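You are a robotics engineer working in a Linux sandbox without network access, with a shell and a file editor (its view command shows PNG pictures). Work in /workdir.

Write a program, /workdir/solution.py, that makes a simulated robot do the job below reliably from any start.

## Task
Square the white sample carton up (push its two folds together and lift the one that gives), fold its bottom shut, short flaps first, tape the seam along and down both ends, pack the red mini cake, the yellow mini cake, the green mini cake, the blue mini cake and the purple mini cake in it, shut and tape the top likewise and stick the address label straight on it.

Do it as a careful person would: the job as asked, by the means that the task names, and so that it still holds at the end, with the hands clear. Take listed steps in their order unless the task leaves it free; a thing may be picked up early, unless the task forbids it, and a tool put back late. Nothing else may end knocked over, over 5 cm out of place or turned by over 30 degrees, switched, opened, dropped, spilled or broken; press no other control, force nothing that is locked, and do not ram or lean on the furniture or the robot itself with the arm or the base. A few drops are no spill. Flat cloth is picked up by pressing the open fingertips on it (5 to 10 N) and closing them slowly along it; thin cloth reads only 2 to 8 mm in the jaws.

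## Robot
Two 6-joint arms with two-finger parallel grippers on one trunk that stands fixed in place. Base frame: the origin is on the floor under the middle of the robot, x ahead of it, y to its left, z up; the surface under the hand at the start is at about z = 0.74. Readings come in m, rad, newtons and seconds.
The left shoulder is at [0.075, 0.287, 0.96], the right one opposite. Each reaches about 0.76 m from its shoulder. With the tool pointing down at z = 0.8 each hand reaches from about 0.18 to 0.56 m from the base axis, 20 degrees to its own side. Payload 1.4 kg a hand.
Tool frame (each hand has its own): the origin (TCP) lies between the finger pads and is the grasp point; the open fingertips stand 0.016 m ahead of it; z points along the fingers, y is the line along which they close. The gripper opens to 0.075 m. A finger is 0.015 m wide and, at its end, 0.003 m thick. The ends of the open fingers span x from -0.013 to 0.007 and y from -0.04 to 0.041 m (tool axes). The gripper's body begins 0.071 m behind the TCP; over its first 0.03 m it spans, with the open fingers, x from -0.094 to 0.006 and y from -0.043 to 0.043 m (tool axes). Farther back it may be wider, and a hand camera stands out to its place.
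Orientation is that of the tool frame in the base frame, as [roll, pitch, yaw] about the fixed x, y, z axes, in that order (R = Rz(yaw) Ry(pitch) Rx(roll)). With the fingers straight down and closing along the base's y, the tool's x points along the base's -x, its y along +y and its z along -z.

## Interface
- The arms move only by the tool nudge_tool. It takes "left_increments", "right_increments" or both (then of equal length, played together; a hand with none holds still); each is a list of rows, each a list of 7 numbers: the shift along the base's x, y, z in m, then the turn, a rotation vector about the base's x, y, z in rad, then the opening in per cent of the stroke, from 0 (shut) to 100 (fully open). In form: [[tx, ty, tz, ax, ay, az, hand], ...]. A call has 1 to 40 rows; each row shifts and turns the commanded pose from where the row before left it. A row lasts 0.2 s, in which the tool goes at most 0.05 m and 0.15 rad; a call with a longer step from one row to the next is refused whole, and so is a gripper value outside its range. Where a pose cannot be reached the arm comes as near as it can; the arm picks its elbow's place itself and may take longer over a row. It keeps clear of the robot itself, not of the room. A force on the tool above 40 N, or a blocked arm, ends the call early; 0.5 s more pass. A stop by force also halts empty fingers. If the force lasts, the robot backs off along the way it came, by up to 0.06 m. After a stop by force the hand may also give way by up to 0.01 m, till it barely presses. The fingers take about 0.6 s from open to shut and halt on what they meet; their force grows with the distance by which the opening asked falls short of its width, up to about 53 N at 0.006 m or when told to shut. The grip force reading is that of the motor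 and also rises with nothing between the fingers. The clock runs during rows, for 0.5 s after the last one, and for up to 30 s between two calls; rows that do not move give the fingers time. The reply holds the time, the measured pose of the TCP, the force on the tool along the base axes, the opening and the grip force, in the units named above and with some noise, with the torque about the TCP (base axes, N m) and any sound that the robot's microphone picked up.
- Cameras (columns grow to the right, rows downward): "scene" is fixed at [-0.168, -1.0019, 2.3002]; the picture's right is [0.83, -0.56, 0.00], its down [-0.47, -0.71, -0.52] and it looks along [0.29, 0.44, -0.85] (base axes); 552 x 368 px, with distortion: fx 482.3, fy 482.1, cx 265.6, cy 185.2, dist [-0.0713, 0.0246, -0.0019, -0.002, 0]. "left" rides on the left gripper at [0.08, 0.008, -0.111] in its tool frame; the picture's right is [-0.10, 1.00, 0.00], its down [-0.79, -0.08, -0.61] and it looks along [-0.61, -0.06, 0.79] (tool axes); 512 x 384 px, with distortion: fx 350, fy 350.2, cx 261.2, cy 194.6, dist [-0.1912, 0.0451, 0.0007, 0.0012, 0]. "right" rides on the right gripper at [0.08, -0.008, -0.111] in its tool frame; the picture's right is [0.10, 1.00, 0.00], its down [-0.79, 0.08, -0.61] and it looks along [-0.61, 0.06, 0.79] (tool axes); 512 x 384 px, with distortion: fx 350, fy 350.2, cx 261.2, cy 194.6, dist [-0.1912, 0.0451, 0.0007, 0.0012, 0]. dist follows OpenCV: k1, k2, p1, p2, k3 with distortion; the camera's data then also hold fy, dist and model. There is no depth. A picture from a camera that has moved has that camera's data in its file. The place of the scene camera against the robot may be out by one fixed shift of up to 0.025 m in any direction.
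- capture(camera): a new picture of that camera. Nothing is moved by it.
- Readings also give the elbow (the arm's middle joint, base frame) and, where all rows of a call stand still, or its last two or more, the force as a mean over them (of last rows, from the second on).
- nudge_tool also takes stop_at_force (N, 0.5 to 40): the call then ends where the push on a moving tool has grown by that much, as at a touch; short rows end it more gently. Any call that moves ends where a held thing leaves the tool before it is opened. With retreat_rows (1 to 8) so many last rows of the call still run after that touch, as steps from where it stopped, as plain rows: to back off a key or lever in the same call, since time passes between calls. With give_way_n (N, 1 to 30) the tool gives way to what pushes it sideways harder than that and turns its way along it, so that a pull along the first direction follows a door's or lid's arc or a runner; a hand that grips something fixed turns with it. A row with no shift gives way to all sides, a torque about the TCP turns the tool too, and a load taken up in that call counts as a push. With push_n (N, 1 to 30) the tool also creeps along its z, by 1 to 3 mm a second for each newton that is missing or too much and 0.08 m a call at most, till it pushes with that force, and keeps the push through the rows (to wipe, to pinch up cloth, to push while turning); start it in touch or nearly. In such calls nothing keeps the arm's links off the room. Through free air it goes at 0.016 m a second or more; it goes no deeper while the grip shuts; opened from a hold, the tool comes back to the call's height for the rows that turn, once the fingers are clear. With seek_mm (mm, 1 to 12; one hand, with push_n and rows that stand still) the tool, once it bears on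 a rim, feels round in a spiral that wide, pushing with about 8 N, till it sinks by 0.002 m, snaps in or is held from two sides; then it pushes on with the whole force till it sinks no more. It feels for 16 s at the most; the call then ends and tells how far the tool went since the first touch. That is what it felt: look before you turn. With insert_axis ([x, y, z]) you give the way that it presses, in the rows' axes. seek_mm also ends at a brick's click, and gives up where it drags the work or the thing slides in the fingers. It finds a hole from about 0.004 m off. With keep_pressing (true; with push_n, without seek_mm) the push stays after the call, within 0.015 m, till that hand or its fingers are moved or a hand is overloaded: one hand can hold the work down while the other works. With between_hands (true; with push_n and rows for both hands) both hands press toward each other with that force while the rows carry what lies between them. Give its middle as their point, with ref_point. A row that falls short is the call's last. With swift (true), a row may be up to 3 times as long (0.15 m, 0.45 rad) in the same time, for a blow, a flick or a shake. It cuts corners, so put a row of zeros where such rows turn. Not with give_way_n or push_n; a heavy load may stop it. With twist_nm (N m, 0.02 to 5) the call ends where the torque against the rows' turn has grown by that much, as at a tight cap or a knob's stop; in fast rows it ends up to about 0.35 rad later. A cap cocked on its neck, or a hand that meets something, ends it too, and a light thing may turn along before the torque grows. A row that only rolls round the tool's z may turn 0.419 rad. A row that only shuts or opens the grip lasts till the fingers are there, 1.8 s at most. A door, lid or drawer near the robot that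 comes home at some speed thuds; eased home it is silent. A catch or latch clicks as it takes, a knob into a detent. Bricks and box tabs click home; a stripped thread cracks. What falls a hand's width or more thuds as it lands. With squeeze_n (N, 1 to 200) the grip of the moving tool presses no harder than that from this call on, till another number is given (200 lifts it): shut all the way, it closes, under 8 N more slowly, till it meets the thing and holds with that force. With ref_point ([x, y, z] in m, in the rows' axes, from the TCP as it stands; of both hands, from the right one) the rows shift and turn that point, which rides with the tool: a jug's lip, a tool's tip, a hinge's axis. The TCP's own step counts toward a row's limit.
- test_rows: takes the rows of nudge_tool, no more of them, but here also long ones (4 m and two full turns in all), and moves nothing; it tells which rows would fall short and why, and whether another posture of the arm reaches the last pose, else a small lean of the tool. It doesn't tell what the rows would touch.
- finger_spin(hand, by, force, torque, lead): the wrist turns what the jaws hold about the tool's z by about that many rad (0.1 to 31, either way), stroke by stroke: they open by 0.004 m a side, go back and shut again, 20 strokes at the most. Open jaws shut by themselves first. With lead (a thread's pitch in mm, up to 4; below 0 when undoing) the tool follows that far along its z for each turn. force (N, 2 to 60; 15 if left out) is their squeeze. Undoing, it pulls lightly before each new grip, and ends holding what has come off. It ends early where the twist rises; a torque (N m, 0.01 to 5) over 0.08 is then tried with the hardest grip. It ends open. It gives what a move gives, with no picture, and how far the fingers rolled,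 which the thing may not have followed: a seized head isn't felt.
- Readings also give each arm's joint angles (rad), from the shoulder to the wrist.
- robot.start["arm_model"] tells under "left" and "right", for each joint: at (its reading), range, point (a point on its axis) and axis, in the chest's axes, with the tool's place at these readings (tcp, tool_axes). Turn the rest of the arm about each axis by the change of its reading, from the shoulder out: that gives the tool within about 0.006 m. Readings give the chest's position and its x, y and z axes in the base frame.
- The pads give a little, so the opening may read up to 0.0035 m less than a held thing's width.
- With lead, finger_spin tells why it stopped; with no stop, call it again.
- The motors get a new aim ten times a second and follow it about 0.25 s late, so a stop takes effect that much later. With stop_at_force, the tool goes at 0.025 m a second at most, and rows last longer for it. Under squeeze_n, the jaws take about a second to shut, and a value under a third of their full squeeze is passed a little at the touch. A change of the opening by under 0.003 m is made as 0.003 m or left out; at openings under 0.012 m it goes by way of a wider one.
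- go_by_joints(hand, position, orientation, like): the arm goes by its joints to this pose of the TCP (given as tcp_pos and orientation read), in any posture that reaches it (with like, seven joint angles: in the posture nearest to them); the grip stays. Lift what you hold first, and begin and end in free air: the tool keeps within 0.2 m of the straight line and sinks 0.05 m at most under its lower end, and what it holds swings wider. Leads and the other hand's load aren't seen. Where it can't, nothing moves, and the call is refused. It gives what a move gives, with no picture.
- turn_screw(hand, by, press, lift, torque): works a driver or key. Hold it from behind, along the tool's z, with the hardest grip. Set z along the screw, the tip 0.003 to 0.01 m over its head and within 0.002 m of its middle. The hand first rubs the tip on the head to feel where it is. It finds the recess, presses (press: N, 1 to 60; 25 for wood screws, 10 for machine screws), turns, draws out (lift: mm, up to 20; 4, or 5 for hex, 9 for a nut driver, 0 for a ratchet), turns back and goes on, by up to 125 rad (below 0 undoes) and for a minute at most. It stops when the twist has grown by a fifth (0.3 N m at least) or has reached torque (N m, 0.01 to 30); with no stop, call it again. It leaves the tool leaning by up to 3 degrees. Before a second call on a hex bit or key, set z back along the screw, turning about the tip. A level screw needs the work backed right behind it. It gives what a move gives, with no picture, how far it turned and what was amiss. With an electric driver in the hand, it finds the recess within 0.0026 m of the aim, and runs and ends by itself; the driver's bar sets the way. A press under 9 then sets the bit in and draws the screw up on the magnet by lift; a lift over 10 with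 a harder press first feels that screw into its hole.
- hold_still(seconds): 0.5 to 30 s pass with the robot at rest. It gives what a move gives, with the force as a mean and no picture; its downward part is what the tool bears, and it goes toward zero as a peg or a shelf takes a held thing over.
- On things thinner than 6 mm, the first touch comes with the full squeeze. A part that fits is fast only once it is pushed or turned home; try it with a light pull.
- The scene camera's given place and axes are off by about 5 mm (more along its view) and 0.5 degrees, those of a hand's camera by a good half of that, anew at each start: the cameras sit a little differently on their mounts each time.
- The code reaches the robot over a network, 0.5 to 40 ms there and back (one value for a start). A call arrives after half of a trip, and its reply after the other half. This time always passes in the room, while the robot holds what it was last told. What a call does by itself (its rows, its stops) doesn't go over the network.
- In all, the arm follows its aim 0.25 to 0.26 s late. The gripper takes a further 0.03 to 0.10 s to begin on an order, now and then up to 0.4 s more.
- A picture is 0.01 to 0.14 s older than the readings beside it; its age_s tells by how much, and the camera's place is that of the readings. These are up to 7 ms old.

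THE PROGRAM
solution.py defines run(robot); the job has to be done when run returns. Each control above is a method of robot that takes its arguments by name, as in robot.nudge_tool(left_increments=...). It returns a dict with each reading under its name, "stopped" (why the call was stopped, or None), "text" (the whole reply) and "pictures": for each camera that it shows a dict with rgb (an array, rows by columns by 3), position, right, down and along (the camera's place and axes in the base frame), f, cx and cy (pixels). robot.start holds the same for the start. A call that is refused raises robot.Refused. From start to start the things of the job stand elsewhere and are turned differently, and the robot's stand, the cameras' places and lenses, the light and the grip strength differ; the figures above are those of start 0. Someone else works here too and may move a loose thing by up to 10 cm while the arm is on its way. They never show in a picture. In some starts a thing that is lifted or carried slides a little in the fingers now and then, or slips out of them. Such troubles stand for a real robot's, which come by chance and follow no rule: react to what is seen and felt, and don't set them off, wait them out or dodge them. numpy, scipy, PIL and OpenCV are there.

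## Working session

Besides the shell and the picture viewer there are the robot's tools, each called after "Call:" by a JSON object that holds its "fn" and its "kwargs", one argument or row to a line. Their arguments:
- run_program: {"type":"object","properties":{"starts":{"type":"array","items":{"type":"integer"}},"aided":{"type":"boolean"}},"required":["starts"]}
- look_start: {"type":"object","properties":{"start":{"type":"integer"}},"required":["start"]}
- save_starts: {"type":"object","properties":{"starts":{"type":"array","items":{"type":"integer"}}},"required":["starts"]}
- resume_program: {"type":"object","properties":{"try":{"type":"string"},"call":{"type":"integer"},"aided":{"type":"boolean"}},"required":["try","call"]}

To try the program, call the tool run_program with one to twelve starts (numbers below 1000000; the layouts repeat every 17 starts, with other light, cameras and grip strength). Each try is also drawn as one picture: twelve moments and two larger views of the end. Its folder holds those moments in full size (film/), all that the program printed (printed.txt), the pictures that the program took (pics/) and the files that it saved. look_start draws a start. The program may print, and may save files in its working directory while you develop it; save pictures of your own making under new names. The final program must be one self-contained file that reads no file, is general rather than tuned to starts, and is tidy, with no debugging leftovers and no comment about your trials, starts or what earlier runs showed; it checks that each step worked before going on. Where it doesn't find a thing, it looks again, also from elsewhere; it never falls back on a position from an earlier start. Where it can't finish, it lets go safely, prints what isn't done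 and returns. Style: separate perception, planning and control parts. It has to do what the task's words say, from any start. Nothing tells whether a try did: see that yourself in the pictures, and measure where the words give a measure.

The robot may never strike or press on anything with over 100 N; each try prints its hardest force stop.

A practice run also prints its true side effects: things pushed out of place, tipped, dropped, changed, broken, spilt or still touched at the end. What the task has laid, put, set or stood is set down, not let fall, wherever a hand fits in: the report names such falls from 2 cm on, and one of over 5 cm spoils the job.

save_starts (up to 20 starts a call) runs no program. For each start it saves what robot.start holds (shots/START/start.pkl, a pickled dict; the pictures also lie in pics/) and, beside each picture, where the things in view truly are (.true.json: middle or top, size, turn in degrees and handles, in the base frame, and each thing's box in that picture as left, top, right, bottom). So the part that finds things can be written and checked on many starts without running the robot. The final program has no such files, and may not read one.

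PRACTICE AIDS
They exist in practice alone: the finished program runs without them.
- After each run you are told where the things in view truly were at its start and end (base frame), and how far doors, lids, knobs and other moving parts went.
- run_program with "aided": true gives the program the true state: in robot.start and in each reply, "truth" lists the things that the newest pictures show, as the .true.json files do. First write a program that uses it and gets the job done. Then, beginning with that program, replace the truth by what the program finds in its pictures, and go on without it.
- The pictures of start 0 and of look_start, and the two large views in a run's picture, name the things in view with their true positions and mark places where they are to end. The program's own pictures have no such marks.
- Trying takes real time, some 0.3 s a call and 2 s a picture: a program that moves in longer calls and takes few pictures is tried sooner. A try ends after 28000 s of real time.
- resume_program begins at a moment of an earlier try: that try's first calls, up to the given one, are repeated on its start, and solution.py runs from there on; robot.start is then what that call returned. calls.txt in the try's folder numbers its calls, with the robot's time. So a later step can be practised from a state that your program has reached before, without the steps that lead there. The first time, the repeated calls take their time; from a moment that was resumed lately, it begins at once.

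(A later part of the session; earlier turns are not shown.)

View /workdir/tmp/scenes0.png

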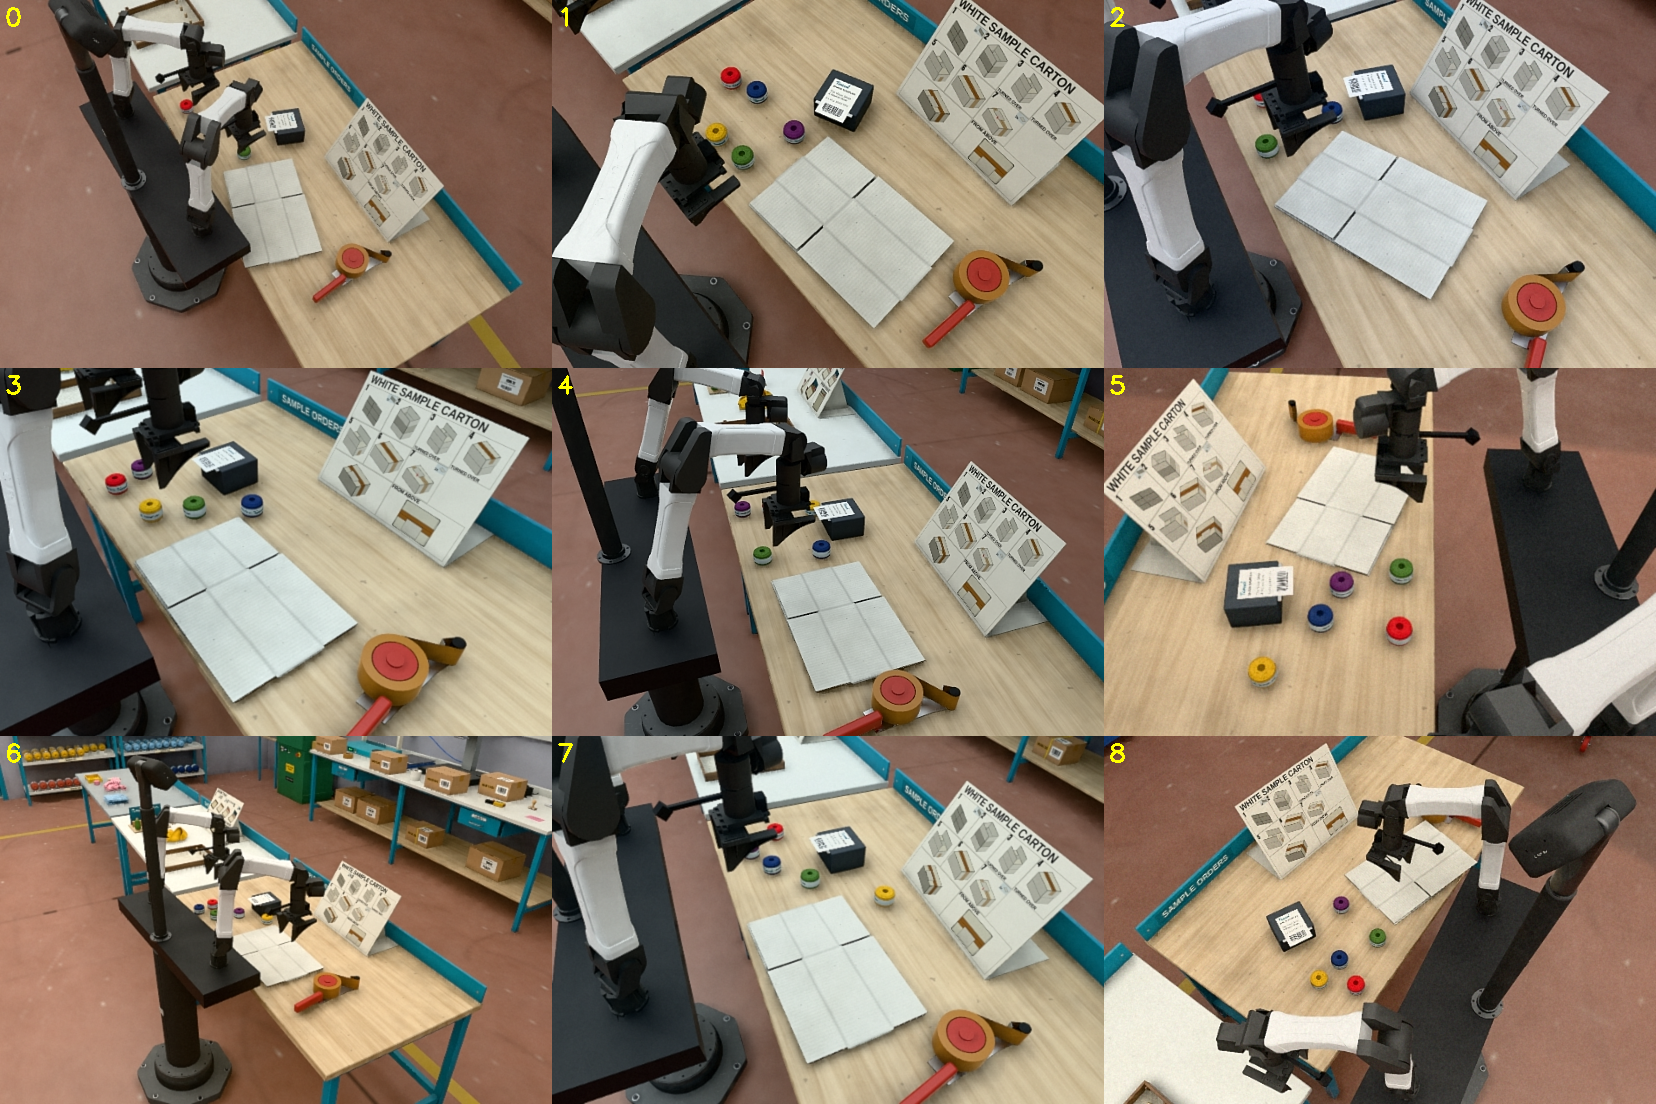

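View /workdir/tmp/scenes1.png

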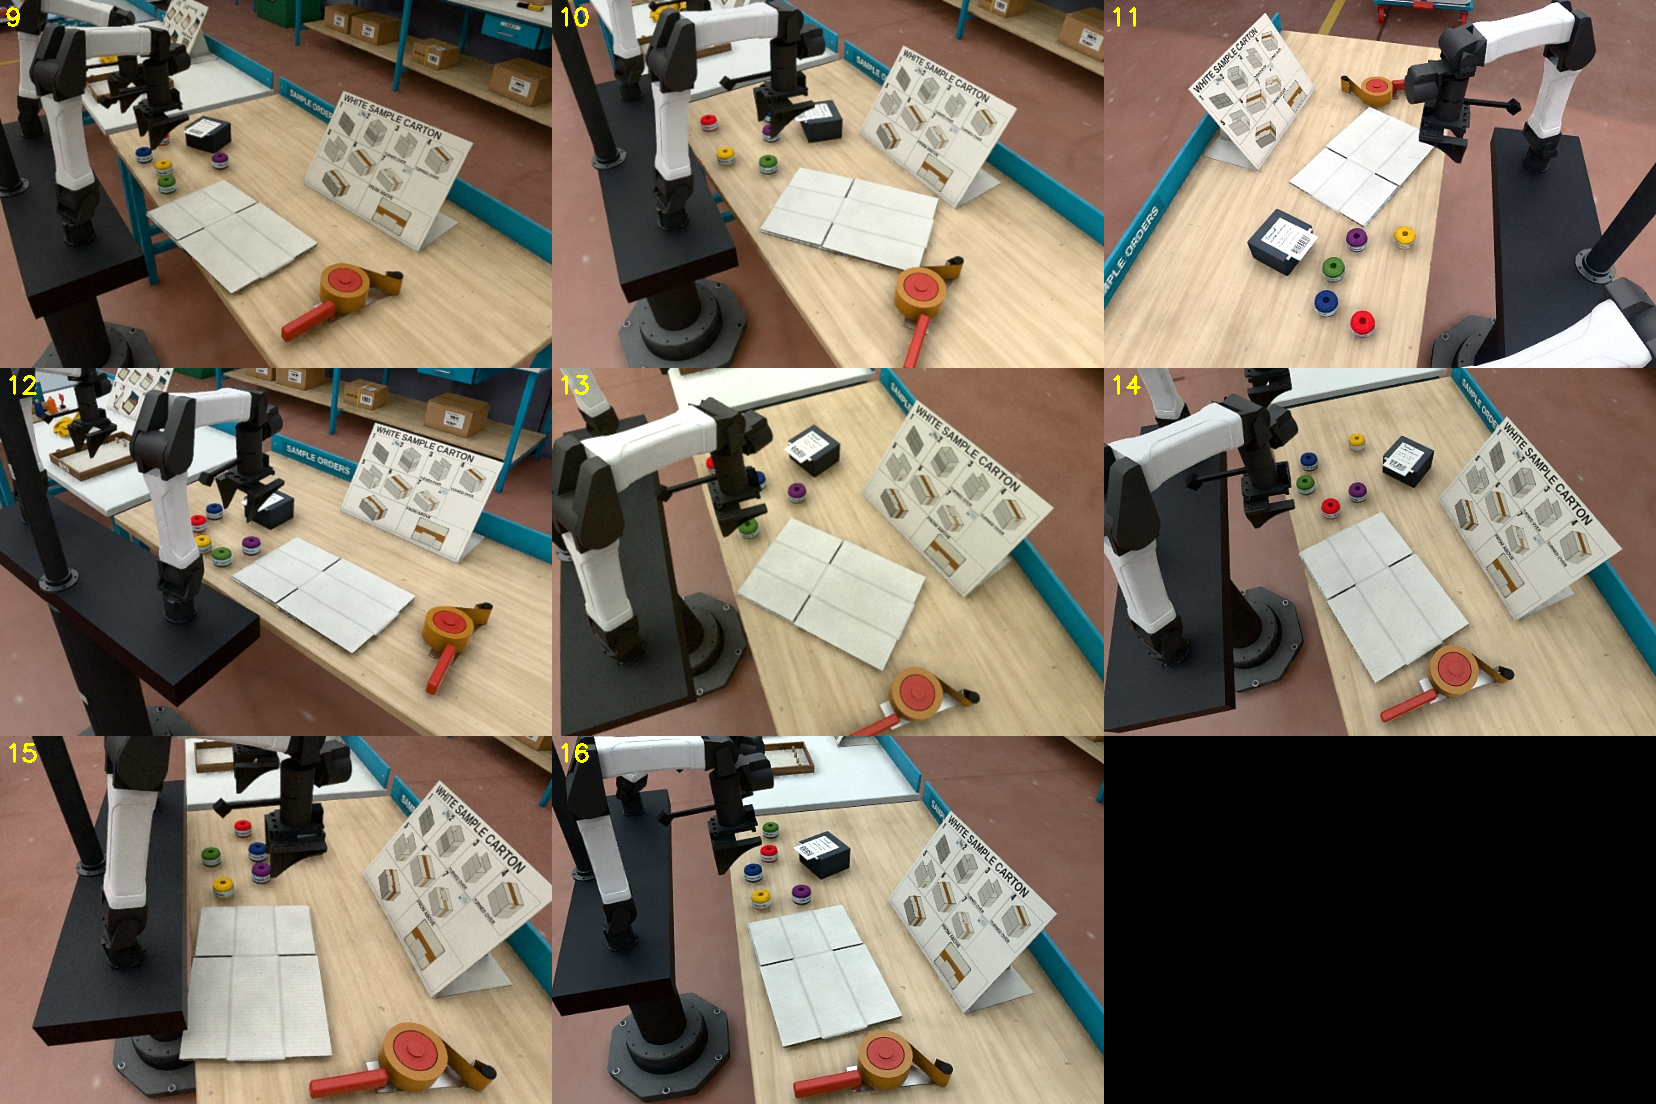

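```bash
cd /workdir; python3 -c "
import json
for s in [1,3,15]:
    seen={}
    for c in ['scene','left','right']:
        for t in json.load(open(f'shots/{s}/pics/000_{c}.true.json'))['things']:
            t.pop('box',None)
            seen[json.dumps(t)]=1
    print('---',s)
    for k in seen: print(k)
"
python3 -c "
import json
for s in range(17):
    seen={}
    for c in ['scene','left','right']:
        for t in json.load(open(f'shots/{s}/pics/000_{c}.true.json'))['things']:
            t.pop('box',None)
            seen[json.dumps(t)]=t
    print('---',s)
    for t in seen.values():
        if t['name'] in ('white sample carton','label feeder','address label') or 'tape' in t['name'] or 'inside' in t['name']: print('  ',t['name'],t.get('centre',t.get('top')),t['size'],t['yaw'])
    print('   cakes',[t['centre'][:2] for t in seen.values() if 'cake' in t['name']], set(str(t['size']) for t in seen.values() if 'cake' in t['name']))
"
```

```text
--- 1
{"name": "mini cake", "centre": [0.572, 0.283, 0.76], "size": [0.055, 0.055, 0.04], "yaw": 4.0, "tilt": 0, "foot_top_z": [0.74, 0.78]}
{"name": "white sample carton inside", "top": [0.479, -0.153, 0.828], "size": [0.228, 0.158], "yaw": -87.0}
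{"name": "mini cake", "centre": [0.436, 0.159, 0.76], "size": [0.055, 0.055, 0.04], "yaw": -23.0, "tilt": 0, "foot_top_z": [0.74, 0.78]}
{"name": "mini cake", "centre": [0.446, 0.062, 0.76], "size": [0.055, 0.055, 0.04], "yaw": -95.0, "tilt": 0, "foot_top_z": [0.74, 0.78]}
{"name": "mini cake", "centre": [0.595, 0.198, 0.76], "size": [0.055, 0.055, 0.04], "yaw": -27.0, "tilt": 0, "foot_top_z": [0.74, 0.78]}
{"name": "mini cake", "centre": [0.588, 0.034, 0.76], "size": [0.055, 0.055, 0.04], "yaw": -5.0, "tilt": 0, "foot_top_z": [0.74, 0.78]}
{"name": "address label", "centre": [0.712, 0.004, 0.815], "size": [0.076, 0.114, 0.0], "yaw": -69.0, "tilt": 0, "foot_top_z": [0.814, 0.816]}
{"name": "white sample carton left bottom flap", "centre": [0.431, -0.12, 0.749], "handles": [[0.398, -0.149, 0.75]], "moves": "turns", "axis": [0.06, -1.0, 0.03], "pivot": [0.474, -0.118, 0.749], "now": 0.0, "shut_open": [90.0, 0.0]}
{"name": "white sample carton front bottom flap", "centre": [0.429, -0.156, 0.742], "handles": [[0.393, -0.119, 0.742]], "moves": "turns", "axis": [-0.06, 1.0, 0.0], "pivot": [0.473, -0.153, 0.742], "now": 0.0, "shut_open": [90.0, 0.0]}
{"name": "white sample carton left wall", "centre": [0.521, -0.115, 0.749], "moves": "turns", "axis": [-1.0, -0.06, 0.0], "pivot": [0.526, -0.2, 0.75], "now": 2.0, "shut_open": [90.0, 0.0]}
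{"name": "white sample carton back bottom flap", "centre": [0.439, -0.325, 0.752], "handles": [[0.406, -0.366, 0.752]], "moves": "turns", "axis": [0.06, -1.0, 0.0], "pivot": [0.482, -0.323, 0.752], "now": 0.0, "shut_open": [90.0, 0.0]}
{"name": "white sample carton right bottom flap", "centre": [0.445, -0.36, 0.745], "handles": [[0.408, -0.335, 0.744]], "moves": "turns", "axis": [-0.06, 1.0, -0.03], "pivot": [0.488, -0.358, 0.745], "now": -0.0, "shut_open": [90.0, 0.0]}
{"name": "white sample carton left top flap", "centre": [0.611, -0.11, 0.749], "handles": [[0.646, -0.108, 0.749]], "moves": "turns", "axis": [-0.06, 1.0, -0.03], "pivot": [0.568, -0.113, 0.749], "now": 0.0, "shut_open": [90.0, 0.0]}
{"name": "white sample carton back wall", "centre": [0.532, -0.32, 0.752], "moves": "turns", "axis": [-1.0, -0.06, 0.0], "pivot": [0.539, -0.44, 0.75], "now": 178.0, "shut_open": [90.0, 0.0]}
--- 3
{"name": "white sample carton", "centre": [0.372, -0.214, 0.742], "size": [0.24, 0.101, 0.004], "yaw": -88.0, "tilt": 0, "foot_top_z": [0.74, 0.743]}
{"name": "mini cake", "centre": [0.294, 0.19, 0.76], "size": [0.055, 0.055, 0.04], "yaw": 18.0, "tilt": 0, "foot_top_z": [0.74, 0.78]}
{"name": "white sample carton inside", "top": [0.327, -0.216, 0.828], "size": [0.228, 0.158], "yaw": -88.0}
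{"name": "mini cake", "centre": [0.327, 0.031, 0.76], "size": [0.055, 0.055, 0.04], "yaw": -106.0, "tilt": 0, "foot_top_z": [0.74, 0.78]}
{"name": "mini cake", "centre": [0.42, -0.016, 0.76], "size": [0.055, 0.055, 0.04], "yaw": -171.0, "tilt": 0, "foot_top_z": [0.74, 0.78]}
{"name": "mini cake", "centre": [0.541, -0.087, 0.76], "size": [0.055, 0.055, 0.04], "yaw": 9.0, "tilt": 0, "foot_top_z": [0.74, 0.78]}
{"name": "mini cake", "centre": [0.376, 0.221, 0.76], "size": [0.055, 0.055, 0.04], "yaw": -108.0, "tilt": 0, "foot_top_z": [0.74, 0.78]}
{"name": "address label", "centre": [0.537, 0.071, 0.815], "size": [0.076, 0.114, 0.0], "yaw": -88.0, "tilt": 0, "foot_top_z": [0.814, 0.816]}
{"name": "white sample carton left bottom flap", "centre": [0.28, -0.183, 0.749], "handles": [[0.247, -0.212, 0.75]], "moves": "turns", "axis": [0.04, -1.0, 0.03], "pivot": [0.323, -0.181, 0.749], "now": 0.0, "shut_open": [90.0, 0.0]}
{"name": "white sample carton left wall", "centre": [0.37, -0.179, 0.749], "moves": "turns", "axis": [-1.0, -0.04, 0.0], "pivot": [0.374, -0.264, 0.75], "now": 2.0, "shut_open": [90.0, 0.0]}
{"name": "white sample carton front bottom flap", "centre": [0.278, -0.218, 0.742], "handles": [[0.242, -0.181, 0.742]], "moves": "turns", "axis": [-0.04, 1.0, 0.0], "pivot": [0.321, -0.216, 0.742], "now": 0.0, "shut_open": [90.0, 0.0]}
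{"name": "white sample carton left top flap", "centre": [0.46, -0.175, 0.749], "handles": [[0.495, -0.174, 0.749]], "moves": "turns", "axis": [-0.04, 1.0, -0.03], "pivot": [0.417, -0.177, 0.749], "now": 0.0, "shut_open": [90.0, 0.0]}
{"name": "white sample carton front top flap", "centre": [0.465, -0.21, 0.742], "handles": [[0.5, -0.209, 0.742]], "moves": "turns", "axis": [0.04, -1.0, 0.0], "pivot": [0.422, -0.212, 0.742], "now": 0.0, "shut_open": [90.0, 0.0]}
{"name": "white sample carton back bottom flap", "centre": [0.285, -0.388, 0.752], "handles": [[0.252, -0.428, 0.752]], "moves": "turns", "axis": [0.04, -1.0, 0.0], "pivot": [0.328, -0.386, 0.752], "now": 0.0, "shut_open": [90.0, 0.0]}
{"name": "white sample carton back wall", "centre": [0.379, -0.384, 0.752], "moves": "turns", "axis": [-1.0, -0.04, 0.0], "pivot": [0.384, -0.504, 0.75], "now": 178.0, "shut_open": [90.0, 0.0]}
{"name": "white sample carton right bottom flap", "centre": [0.29, -0.423, 0.745], "handles": [[0.255, -0.397, 0.744]], "moves": "turns", "axis": [-0.04, 1.0, -0.03], "pivot": [0.334, -0.421, 0.745], "now": -0.0, "shut_open": [90.0, 0.0]}
--- 15
{"name": "white sample carton", "centre": [0.312, -0.197, 0.742], "size": [0.24, 0.101, 0.004], "yaw": -97.0, "tilt": 0, "foot_top_z": [0.74, 0.743]}
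{"name": "mini cake", "centre": [0.332, 0.266, 0.76], "size": [0.055, 0.055, 0.04], "yaw": -66.0, "tilt": 0, "foot_top_z": [0.74, 0.78]}
{"name": "white sample carton inside", "top": [0.268, -0.191, 0.828], "size": [0.228, 0.158], "yaw": -97.0}
{"name": "mini cake", "centre": [0.253, -0.013, 0.76], "size": [0.055, 0.055, 0.04], "yaw": -125.0, "tilt": 0, "foot_top_z": [0.74, 0.78]}
{"name": "mini cake", "centre": [0.227, 0.13, 0.76], "size": [0.055, 0.055, 0.04], "yaw": 151.0, "tilt": 0, "foot_top_z": [0.74, 0.78]}
{"name": "mini cake", "centre": [0.362, 0.134, 0.76], "size": [0.055, 0.055, 0.04], "yaw": -94.0, "tilt": 0, "foot_top_z": [0.74, 0.78]}
{"name": "mini cake", "centre": [0.359, 0.034, 0.76], "size": [0.055, 0.055, 0.04], "yaw": -30.0, "tilt": 0, "foot_top_z": [0.74, 0.78]}
{"name": "address label", "centre": [0.463, 0.167, 0.815], "size": [0.076, 0.114, 0.0], "yaw": -81.0, "tilt": 0, "foot_top_z": [0.814, 0.816]}
{"name": "white sample carton left wall", "centre": [0.316, -0.162, 0.749], "moves": "turns", "axis": [-0.99, 0.12, 0.0], "pivot": [0.306, -0.246, 0.75], "now": 2.0, "shut_open": [90.0, 0.0]}
{"name": "white sample carton left top flap", "centre": [0.406, -0.173, 0.749], "handles": [[0.44, -0.177, 0.749]], "moves": "turns", "axis": [0.12, 0.99, -0.03], "pivot": [0.363, -0.167, 0.749], "now": 0.0, "shut_open": [90.0, 0.0]}
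{"name": "white sample carton front top flap", "centre": [0.405, -0.208, 0.742], "handles": [[0.44, -0.212, 0.742]], "moves": "turns", "axis": [-0.12, -0.99, 0.0], "pivot": [0.362, -0.203, 0.742], "now": 0.0, "shut_open": [90.0, 0.0]}
{"name": "white sample carton left bottom flap", "centre": [0.227, -0.151, 0.749], "handles": [[0.189, -0.174, 0.75]], "moves": "turns", "axis": [-0.12, -0.99, 0.03], "pivot": [0.27, -0.156, 0.749], "now": 0.0, "shut_open": [90.0, 0.0]}
{"name": "white sample carton front bottom flap", "centre": [0.219, -0.185, 0.742], "handles": [[0.189, -0.142, 0.742]], "moves": "turns", "axis": [0.12, 0.99, 0.0], "pivot": [0.262, -0.19, 0.742], "now": 0.0, "shut_open": [90.0, 0.0]}
{"name": "label feeder", "centre": [0.489, 0.171, 0.777], "size": [0.12, 0.118, 0.075], "yaw": -81.0, "tilt": 0, "foot_top_z": [0.74, 0.815]}
{"name": "white sample carton back wall", "centre": [0.291, -0.365, 0.752], "moves": "turns", "axis": [-0.99, 0.12, 0.0], "pivot": [0.277, -0.484, 0.75], "now": 178.0, "shut_open": [90.0, 0.0]}
{"name": "white sample carton back top flap", "centre": [0.385, -0.377, 0.752], "handles": [[0.419, -0.381, 0.752]], "moves": "turns", "axis": [0.12, 0.99, 0.0], "pivot": [0.342, -0.371, 0.752], "now": 0.0, "shut_open": [90.0, 0.0]}
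--- 0
   white sample carton [0.352, -0.234, 0.742] [0.24, 0.101, 0.004] -110.0
   white sample carton inside [0.311, -0.218, 0.828] [0.228, 0.158] -110.0
   address label [0.555, -0.042, 0.815] [0.076, 0.114, 0.0] -113.0
   label feeder [0.579, -0.052, 0.777] [0.12, 0.118, 0.075] -113.0
   cakes [[0.302, 0.277], [0.262, 0.041], [0.376, -0.052], [0.437, 0.163], [0.333, 0.132]] {'[0.055, 0.055, 0.04]'}
--- 1
   white sample carton inside [0.479, -0.153, 0.828] [0.228, 0.158] -87.0
   address label [0.712, 0.004, 0.815] [0.076, 0.114, 0.0] -69.0
   cakes [[0.572, 0.283], [0.436, 0.159], [0.446, 0.062], [0.595, 0.198], [0.588, 0.034]] {'[0.055, 0.055, 0.04]'}
--- 2
   white sample carton [0.429, -0.158, 0.742] [0.24, 0.101, 0.004] -62.0
   white sample carton inside [0.389, -0.179, 0.828] [0.228, 0.158] -62.0
   address label [0.599, 0.064, 0.815] [0.076, 0.114, 0.0] -105.0
   cakes [[0.357, 0.211], [0.449, 0.257], [0.302, 0.042], [0.493, 0.066], [0.385, 0.06]] {'[0.055, 0.055, 0.04]'}
--- 3
   white sample carton [0.372, -0.214, 0.742] [0.24, 0.101, 0.004] -88.0
   white sample carton inside [0.327, -0.216, 0.828] [0.228, 0.158] -88.0
   address label [0.537, 0.071, 0.815] [0.076, 0.114, 0.0] -88.0
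   cakes [[0.294, 0.19], [0.327, 0.031], [0.42, -0.016], [0.541, -0.087], [0.376, 0.221]] {'[0.055, 0.055, 0.04]'}
--- 4
   white sample carton [0.49, -0.233, 0.742] [0.24, 0.101, 0.004] -90.0
   white sample carton inside [0.446, -0.233, 0.828] [0.228, 0.158] -90.0
   address label [0.611, 0.07, 0.815] [0.076, 0.114, 0.0] -92.0
   cakes [[0.442, 0.24], [0.579, 0.186], [0.355, -0.013], [0.531, -0.04], [0.351, 0.26]] {'[0.055, 0.055, 0.04]'}
--- 5
   white sample carton [0.549, -0.247, 0.742] [0.24, 0.101, 0.004] -110.0
   white sample carton inside [0.507, -0.232, 0.828] [0.228, 0.158] -110.0
   address label [0.673, -0.009, 0.815] [0.076, 0.114, 0.0] -82.0
   cakes [[0.39, 0.066], [0.657, 0.17], [0.385, -0.093], [0.557, 0.041], [0.519, -0.05]] {'[0.055, 0.055, 0.04]'}
--- 6
   white sample carton [0.376, -0.136, 0.742] [0.24, 0.101, 0.004] -96.0
   white sample carton inside [0.332, -0.131, 0.828] [0.228, 0.158] -96.0
   address label [0.537, 0.115, 0.815] [0.076, 0.114, 0.0] -96.0
   red tape gun [0.363, -0.562, 0.769] [0.307, 0.125, 0.058] 4.0
   label feeder [0.563, 0.112, 0.777] [0.12, 0.118, 0.075] -96.0
   cakes [[0.357, 0.289], [0.503, 0.012], [0.316, 0.186], [0.276, 0.281], [0.423, 0.139]] {'[0.055, 0.055, 0.04]'}
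--- 7
   white sample carton inside [0.418, -0.198, 0.828] [0.228, 0.158] -88.0
   address label [0.631, 0.083, 0.815] [0.076, 0.114, 0.0] -91.0
   cakes [[0.514, 0.273], [0.694, -0.135], [0.533, 0.008], [0.452, 0.109], [0.412, 0.203]] {'[0.055, 0.055, 0.04]'}
--- 8
   white sample carton [0.396, -0.335, 0.742] [0.24, 0.101, 0.004] -112.0
   white sample carton inside [0.355, -0.318, 0.828] [0.228, 0.158] -112.0
   address label [0.577, 0.021, 0.815] [0.076, 0.114, 0.0] -122.0
   cakes [[0.322, 0.082], [0.431, 0.119], [0.339, -0.095], [0.41, 0.03], [0.506, -0.151]] {'[0.055, 0.055, 0.04]'}
--- 9
   white sample carton [0.408, -0.235, 0.742] [0.24, 0.101, 0.004] -82.0
   white sample carton inside [0.364, -0.242, 0.828] [0.228, 0.158] -82.0
   address label [0.567, 0.132, 0.815] [0.076, 0.114, 0.0] -62.0
   label feeder [0.59, 0.144, 0.777] [0.12, 0.118, 0.075] -62.0
   cakes [[0.455, 0.237], [0.386, 0.041], [0.357, -0.054], [0.361, 0.155], [0.557, -0.014]] {'[0.055, 0.055, 0.04]'}
--- 10
   white sample carton [0.434, -0.293, 0.742] [0.24, 0.101, 0.004] -46.0
   white sample carton inside [0.402, -0.324, 0.828] [0.228, 0.158] -46.0
   address label [0.558, 0.041, 0.815] [0.076, 0.114, 0.0] -101.0
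   cakes [[0.266, 0.2], [0.264, 0.007], [0.364, -0.081], [0.468, 0.163], [0.428, 0.062]] {'[0.055, 0.055, 0.04]'}
--- 11
   white sample carton [0.56, -0.272, 0.742] [0.24, 0.101, 0.004] -117.0
   white sample carton inside [0.521, -0.252, 0.828] [0.228, 0.158] -117.0
   address label [0.657, 0.004, 0.815] [0.076, 0.114, 0.0] -111.0
   cakes [[0.452, 0.166], [0.383, -0.078], [0.544, 0.041], [0.542, 0.13], [0.503, -0.052]] {'[0.055, 0.055, 0.04]'}
--- 12
   white sample carton [0.446, -0.323, 0.742] [0.24, 0.101, 0.004] -95.0
   white sample carton inside [0.402, -0.319, 0.828] [0.228, 0.158] -95.0
   address label [0.603, -0.071, 0.815] [0.076, 0.114, 0.0] -95.0
   cakes [[0.437, 0.052], [0.365, -0.042], [0.357, -0.129], [0.522, 0.063], [0.452, -0.155]] {'[0.055, 0.055, 0.04]'}
--- 13
   white sample carton [0.473, -0.188, 0.742] [0.24, 0.101, 0.004] -48.0
   white sample carton inside [0.44, -0.218, 0.828] [0.228, 0.158] -48.0
   address label [0.604, 0.176, 0.815] [0.076, 0.114, 0.0] -66.0
   cakes [[0.328, 0.249], [0.347, 0.112], [0.371, -0.016], [0.434, 0.143], [0.534, 0.058]] {'[0.055, 0.055, 0.04]'}
--- 14
   white sample carton [0.502, -0.12, 0.742] [0.24, 0.101, 0.004] -71.0
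   white sample carton inside [0.46, -0.134, 0.828] [0.228, 0.158] -71.0
   address label [0.689, 0.163, 0.815] [0.076, 0.114, 0.0] -47.0
   cakes [[0.448, 0.067], [0.576, 0.317], [0.388, 0.172], [0.41, 0.265], [0.536, 0.11]] {'[0.055, 0.055, 0.04]'}
--- 15
   white sample carton [0.312, -0.197, 0.742] [0.24, 0.101, 0.004] -97.0
   white sample carton inside [0.268, -0.191, 0.828] [0.228, 0.158] -97.0
   address label [0.463, 0.167, 0.815] [0.076, 0.114, 0.0] -81.0
   label feeder [0.489, 0.171, 0.777] [0.12, 0.118, 0.075] -81.0
   cakes [[0.332, 0.266], [0.253, -0.013], [0.227, 0.13], [0.362, 0.134], [0.359, 0.034]] {'[0.055, 0.055, 0.04]'}
--- 16
   white sample carton [0.49, -0.29, 0.742] [0.24, 0.101, 0.004] -87.0
   white sample carton inside [0.446, -0.292, 0.828] [0.228, 0.158] -87.0
   address label [0.589, 0.03, 0.815] [0.076, 0.114, 0.0] -69.0
   label feeder [0.613, 0.039, 0.777] [0.12, 0.118, 0.075] -69.0
   cakes [[0.456, 0.11], [0.398, -0.107], [0.483, 0.245], [0.393, 0.022], [0.512, -0.111]] {'[0.055, 0.055, 0.04]'}
```

```bash
cd /workdir; python3 -c "
import pickle, numpy as np, cv2
def L(s): return pickle.load(open(f'shots/{s}/start.pkl','rb'))['pictures']['scene']['rgb'][:,:,::-1]
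a=cv2.resize(L(3)[0:210,310:540],None,fx=4,fy=4,interpolation=cv2.INTER_CUBIC)
b=cv2.resize(L(1)[0:210,335:552],None,fx=4,fy=4,interpolation=cv2.INTER_CUBIC)
cv2.imwrite('tmp/board.png',np.hstack([a,b]))
"
```

```text
(no output)
```

View /workdir/tmp/board.png

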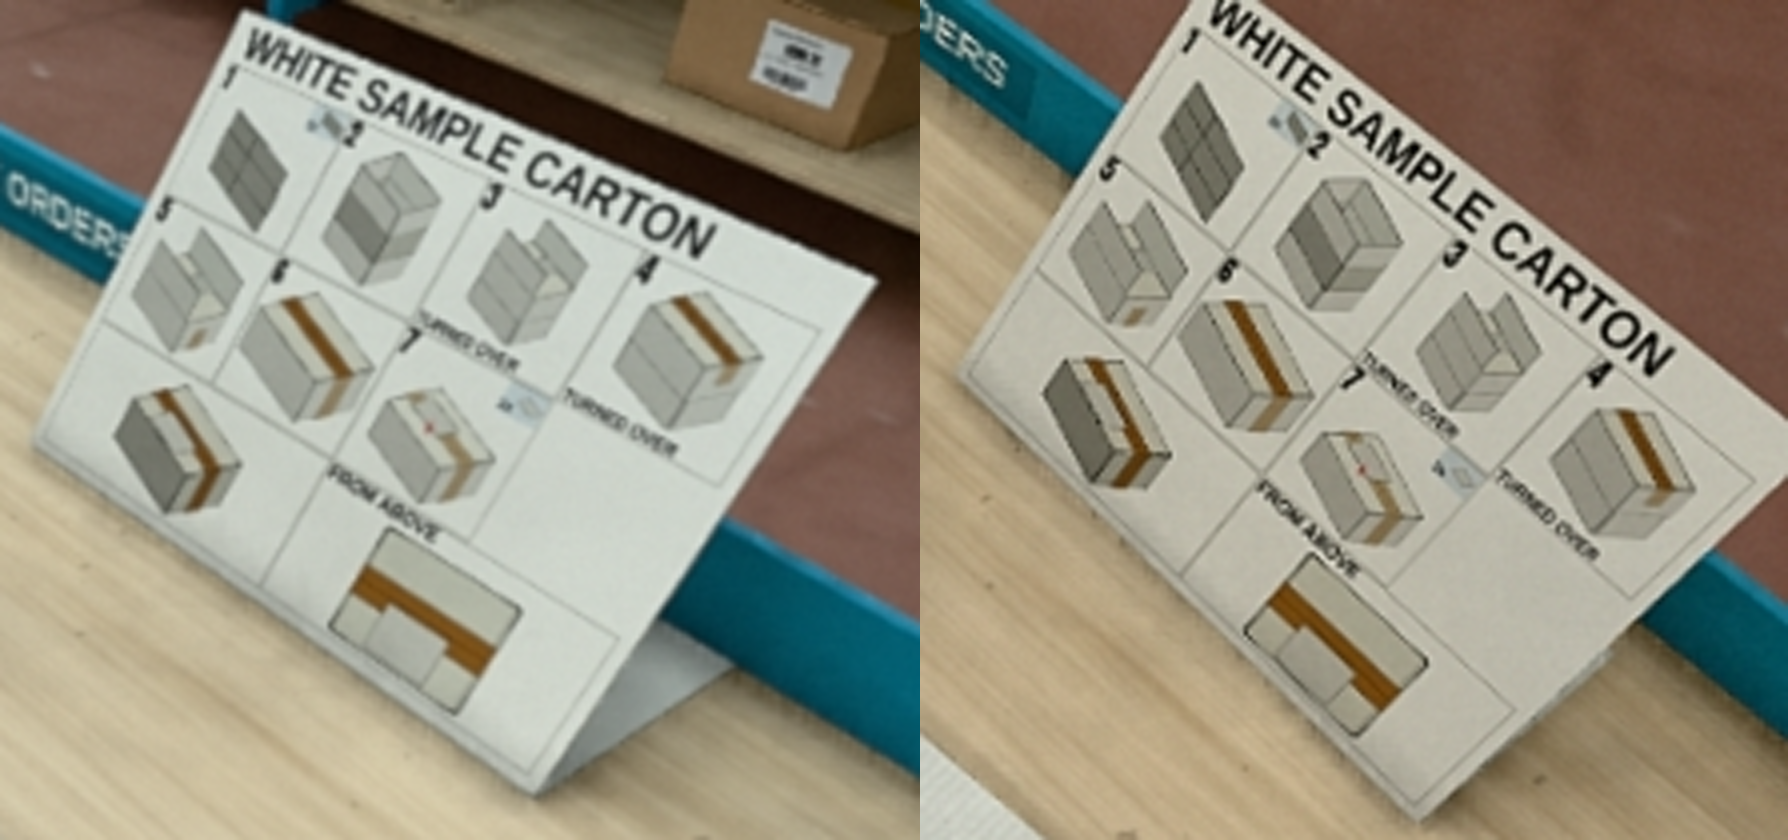

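```bash
cd /workdir; cat > solution.py <<'EOF'
import numpy as np, os, sys, json, time
from scipy.spatial.transform import Rotation as Rot
def run(robot):
    print(os.getcwd(), sys.version, os.listdir('.'))
    print([a for a in dir(robot) if not a.startswith('_')])
    s=robot.start
    print(s.keys())
    for t in s['truth']: print(t)
    r=robot.go_by_joints(hand='right',position=[0.3,-0.55,0.97],orientation=[np.pi,0,np.pi])
    print(r.keys()); print(r['text'])
    r=robot.capture(camera='right')
    print(r.keys()); print(r['text'])
    for t in r['truth']: print(t)
    r=robot.nudge_tool(right_increments=[[0,0,-0.02,0,0,0,100]]*3)
    print(r.keys()); print(r['text']); print(r['pictures'].keys())
    for t in r['truth']: print(t)
    r=robot.test_rows(right_increments=[[0.5,0,-0.02,0,0,0,100]])
    print(r)
EOF
```

```text
(no output)
```

Call:
{"fn": "run_program", "kwargs": {
  "starts": [6],
  "aided": true
}}

```text
start 6: the program ran to its end; ended at 2 s after 4 calls; force stops 0; side effects: none; picture: runs/003_start6/film.png
truly, at the start (base frame, m): white sample carton middle [0.376, -0.136, 0.742], turned -96.0 degrees; mini cake middle [0.357, 0.289, 0.76], turned 117.0 degrees; white sample carton inside top [0.332, -0.131, 0.828], turned -96.0 degrees; mini cake middle [0.503, 0.012, 0.76], turned -90.0 degrees; mini cake middle [0.316, 0.186, 0.76], turned 63.0 degrees; mini cake middle [0.276, 0.281, 0.76], turned 81.0 degrees; mini cake middle [0.423, 0.139, 0.76], turned 176.0 degrees; address label middle [0.537, 0.115, 0.815], turned -96.0 degrees; white sample carton right bottom flap middle [0.267, -0.331, 0.745], turned to -0.0 degrees (shut 90.0, open 0.0); white sample carton back bottom flap middle [0.266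, -0.295, 0.752], turned to 0.0 degrees (shut 90.0, open 0.0); white sample carton back wall middle [0.36, -0.305, 0.752], turned to 178.0 degrees (shut 90.0, open 0.0); red tape gun middle [0.363, -0.562, 0.769], turned 4.0 degrees; white sample carton back top flap middle [0.453, -0.314, 0.752], turned to 0.0 degrees (shut 90.0, open 0.0); white sample carton left bottom flap middle [0.29, -0.092, 0.749], turned to 0.0 degrees (shut 90.0, open 0.0); label feeder middle [0.563, 0.112, 0.777], turned -96.0 degrees; white sample carton left wall middle [0.38, -0.101, 0.749], turned to 2.0 degrees (shut 90.0, open 0.0)
truly, at the end (base frame, m): white sample carton middle [0.376, -0.136, 0.742], turned -96.0 degrees; mini cake middle [0.357, 0.289, 0.76], turned 117.0 degrees; white sample carton inside top [0.332, -0.131, 0.828], turned -96.0 degrees; mini cake middle [0.503, 0.012, 0.76], turned -90.0 degrees; mini cake middle [0.316, 0.186, 0.76], turned 63.0 degrees; mini cake middle [0.276, 0.281, 0.76], turned 81.0 degrees; mini cake middle [0.423, 0.139, 0.76], turned 176.0 degrees; address label middle [0.537, 0.115, 0.815], turned -96.0 degrees; red tape gun middle [0.363, -0.562, 0.769], turned 4.0 degrees; white sample carton right wall middle [0.356, -0.34, 0.745], turned to 2.0 degrees (shut 90.0, open 0.0); white sample carton right bottom flap middle [0.267, -0.331, 0.745], turned to -0.0 degrees (shut 90.0, open 0.0); white sample carton back wall middle [0.36, -0.305, 0.752], turned to 178.0 degrees (shut 90.0, open 0.0); white sample carton right top flap middle [0.446, -0.348, 0.745], turned to -0.0 degrees (shut 90.0, open 0.0); white sample carton back bottom flap middle [0.266, -0.295, 0.752], turned to 0.0 degrees (shut 90.0, open 0.0); white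 sample carton back top flap middle [0.453, -0.314, 0.752], turned to 0.0 degrees (shut 90.0, open 0.0); white sample carton left bottom flap middle [0.29, -0.092, 0.749], turned to 0.0 degrees (shut 90.0, open 0.0)
truly, parts that move: white sample carton right bottom flap turns from 90 (shut) to 0 (open) degrees: -0 at the start, -0 to -0 on the way, -0 at the end; white sample carton back bottom flap turns from 90 (shut) to 0 (open) degrees: 0 at the start, 0 to 0 on the way, 0 at the end; white sample carton back wall turns from 90 (shut) to 0 (open) degrees: 178 at the start, 178 to 178 on the way, 178 at the end; white sample carton back top flap turns from 90 (shut) to 0 (open) degrees: 0 at the start, 0 to 0 on the way, 0 at the end; white sample carton left bottom flap turns from 90 (shut) to 0 (open) degrees: 0 at the start, 0 to 0 on the way, 0 at the end; white sample carton left wall turns from 90 (shut) to 0 (open) degrees: 2 at the start, 2 to 2 on the way, 2 at the end; white sample carton right wall turns from 90 (shut) to 0 (open) degrees: 2 at the start, 2 to 2 on the way, 2 at the end; white sample carton right top flap turns from 90 (shut) to 0 (open) degrees: -0 at the start, -0 to -0 on the way, -0 at the end
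, 0.828], 'size': [0.228, 0.158], 'yaw': -96.0}, {'name': 'mini cake', 'centre': [0.503, 0.012, 0.76], 'size': [0.055, 0.055, 0.04], 'yaw': -90.0, 'tilt': 0, 'foot_top_z': [0.74, 0.78]}, {'name': 'mini cake', 'centre': [0.316, 0.186, 0.76], 'size': [0.055, 0.055, 0.04], 'yaw': 63.0, 'tilt': 0, 'foot_top_z': [0.74, 0.78]}, {'name': 'mini cake', 'centre': [0.276, 0.281, 0.76], 'size': [0.055, 0.055, 0.04], 'yaw': 81.0, 'tilt': 0, 'foot_top_z': [0.74, 0.78]}, {'name': 'mini cake', 'centre': [0.423, 0.139, 0.76], 'size': [0.055, 0.055, 0.04], 'yaw': 176.0, 'tilt': 0, 'foot_top_z': [0.74, 0.78]}, {'name': 'address label', 'centre': [0.537, 0.115, 0.815], 'size': [0.076, 0.114, 0.0], 'yaw': -96.0, 'tilt': 0, 'foot_top_z': [0.814, 0.816]}, {'name': 'red tape gun', 'centre': [0.363, -0.562, 0.769], 'size': [0.307, 0.125, 0.058], 'yaw': 4.0, 'tilt': 0, 'foot_top_z': [0.74, 0.798], 'handles': [[0.271, -0.587, 0.769]]}, {'name': 'white sample carton right wall', 'centre': [0.356, -0.34, 0.745], 'moves': 'turns', 'axis': [-1.0, 0.1, 0.0], 'pivot': [0.365, -0.255, 0.743], 'now': 2.0, 'shut_open': [90.0, 0.0]}, {'name': 'white sample carton right bottom flap', 'centre': [0.267, -0.331, 0.745], 'handles': [[0.235, -0.3, 0.744]], 'moves': 'turns', 'axis': [0.1, 0.99, -0.03], 'pivot': [0.31, -0.335, 0.745], 'now': -0.0, 'shut_open': [90.0, 0.0]}, {'name': 'white sample carton back wall', 'centre': [0.36, -0.305, 0.752], 'moves': 'turns', 'axis': [-1.0, 0.1, 0.0], 'pivot': [0.348, -0.424, 0.75], 'now': 178.0, 'shut_open': [90.0, 0.0]}, {'name': 'white sample carton right top flap', 'centre': [0.446, -0.348, 0.745], 'handles': [[0.48, -0.352, 0.745]], 'moves': 'turns', 'axis': [-0.1, -0.99, 0.03], 'pivot': [0.403, -0.344, 0.745], 'now': -0.0, 'shut_open': [90.0, 0.0]}, {'name': 'white sample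 carton back bottom flap', 'centre': [0.266, -0.295, 0.752], 'handles': [[0.228, -0.331, 0.752]], 'moves': 'turns', 'axis': [-0.1, -1.0, 0.0], 'pivot': [0.309, -0.3, 0.752], 'now': 0.0, 'shut_open': [90.0, 0.0]}, {'name': 'white sample carton back top flap', 'centre': [0.453, -0.314, 0.752], 'handles': [[0.488, -0.317, 0.752]], 'moves': 'turns', 'axis': [0.1, 1.0, 0.0], 'pivot': [0.41, -0.31, 0.752], 'now': 0.0, 'shut_open': [90.0, 0.0]}, {'name': 'white sample carton left bottom flap', 'centre': [0.29, -0.092, 0.749], 'handles': [[0.253, -0.116, 0.75]], 'moves': 'turns', 'axis': [-0.1, -0.99, 0.03], 'pivot': [0.333, -0.096, 0.749], 'now': 0.0, 'shut_open': [90.0, 0.0]}], 'pictures': {}}
```

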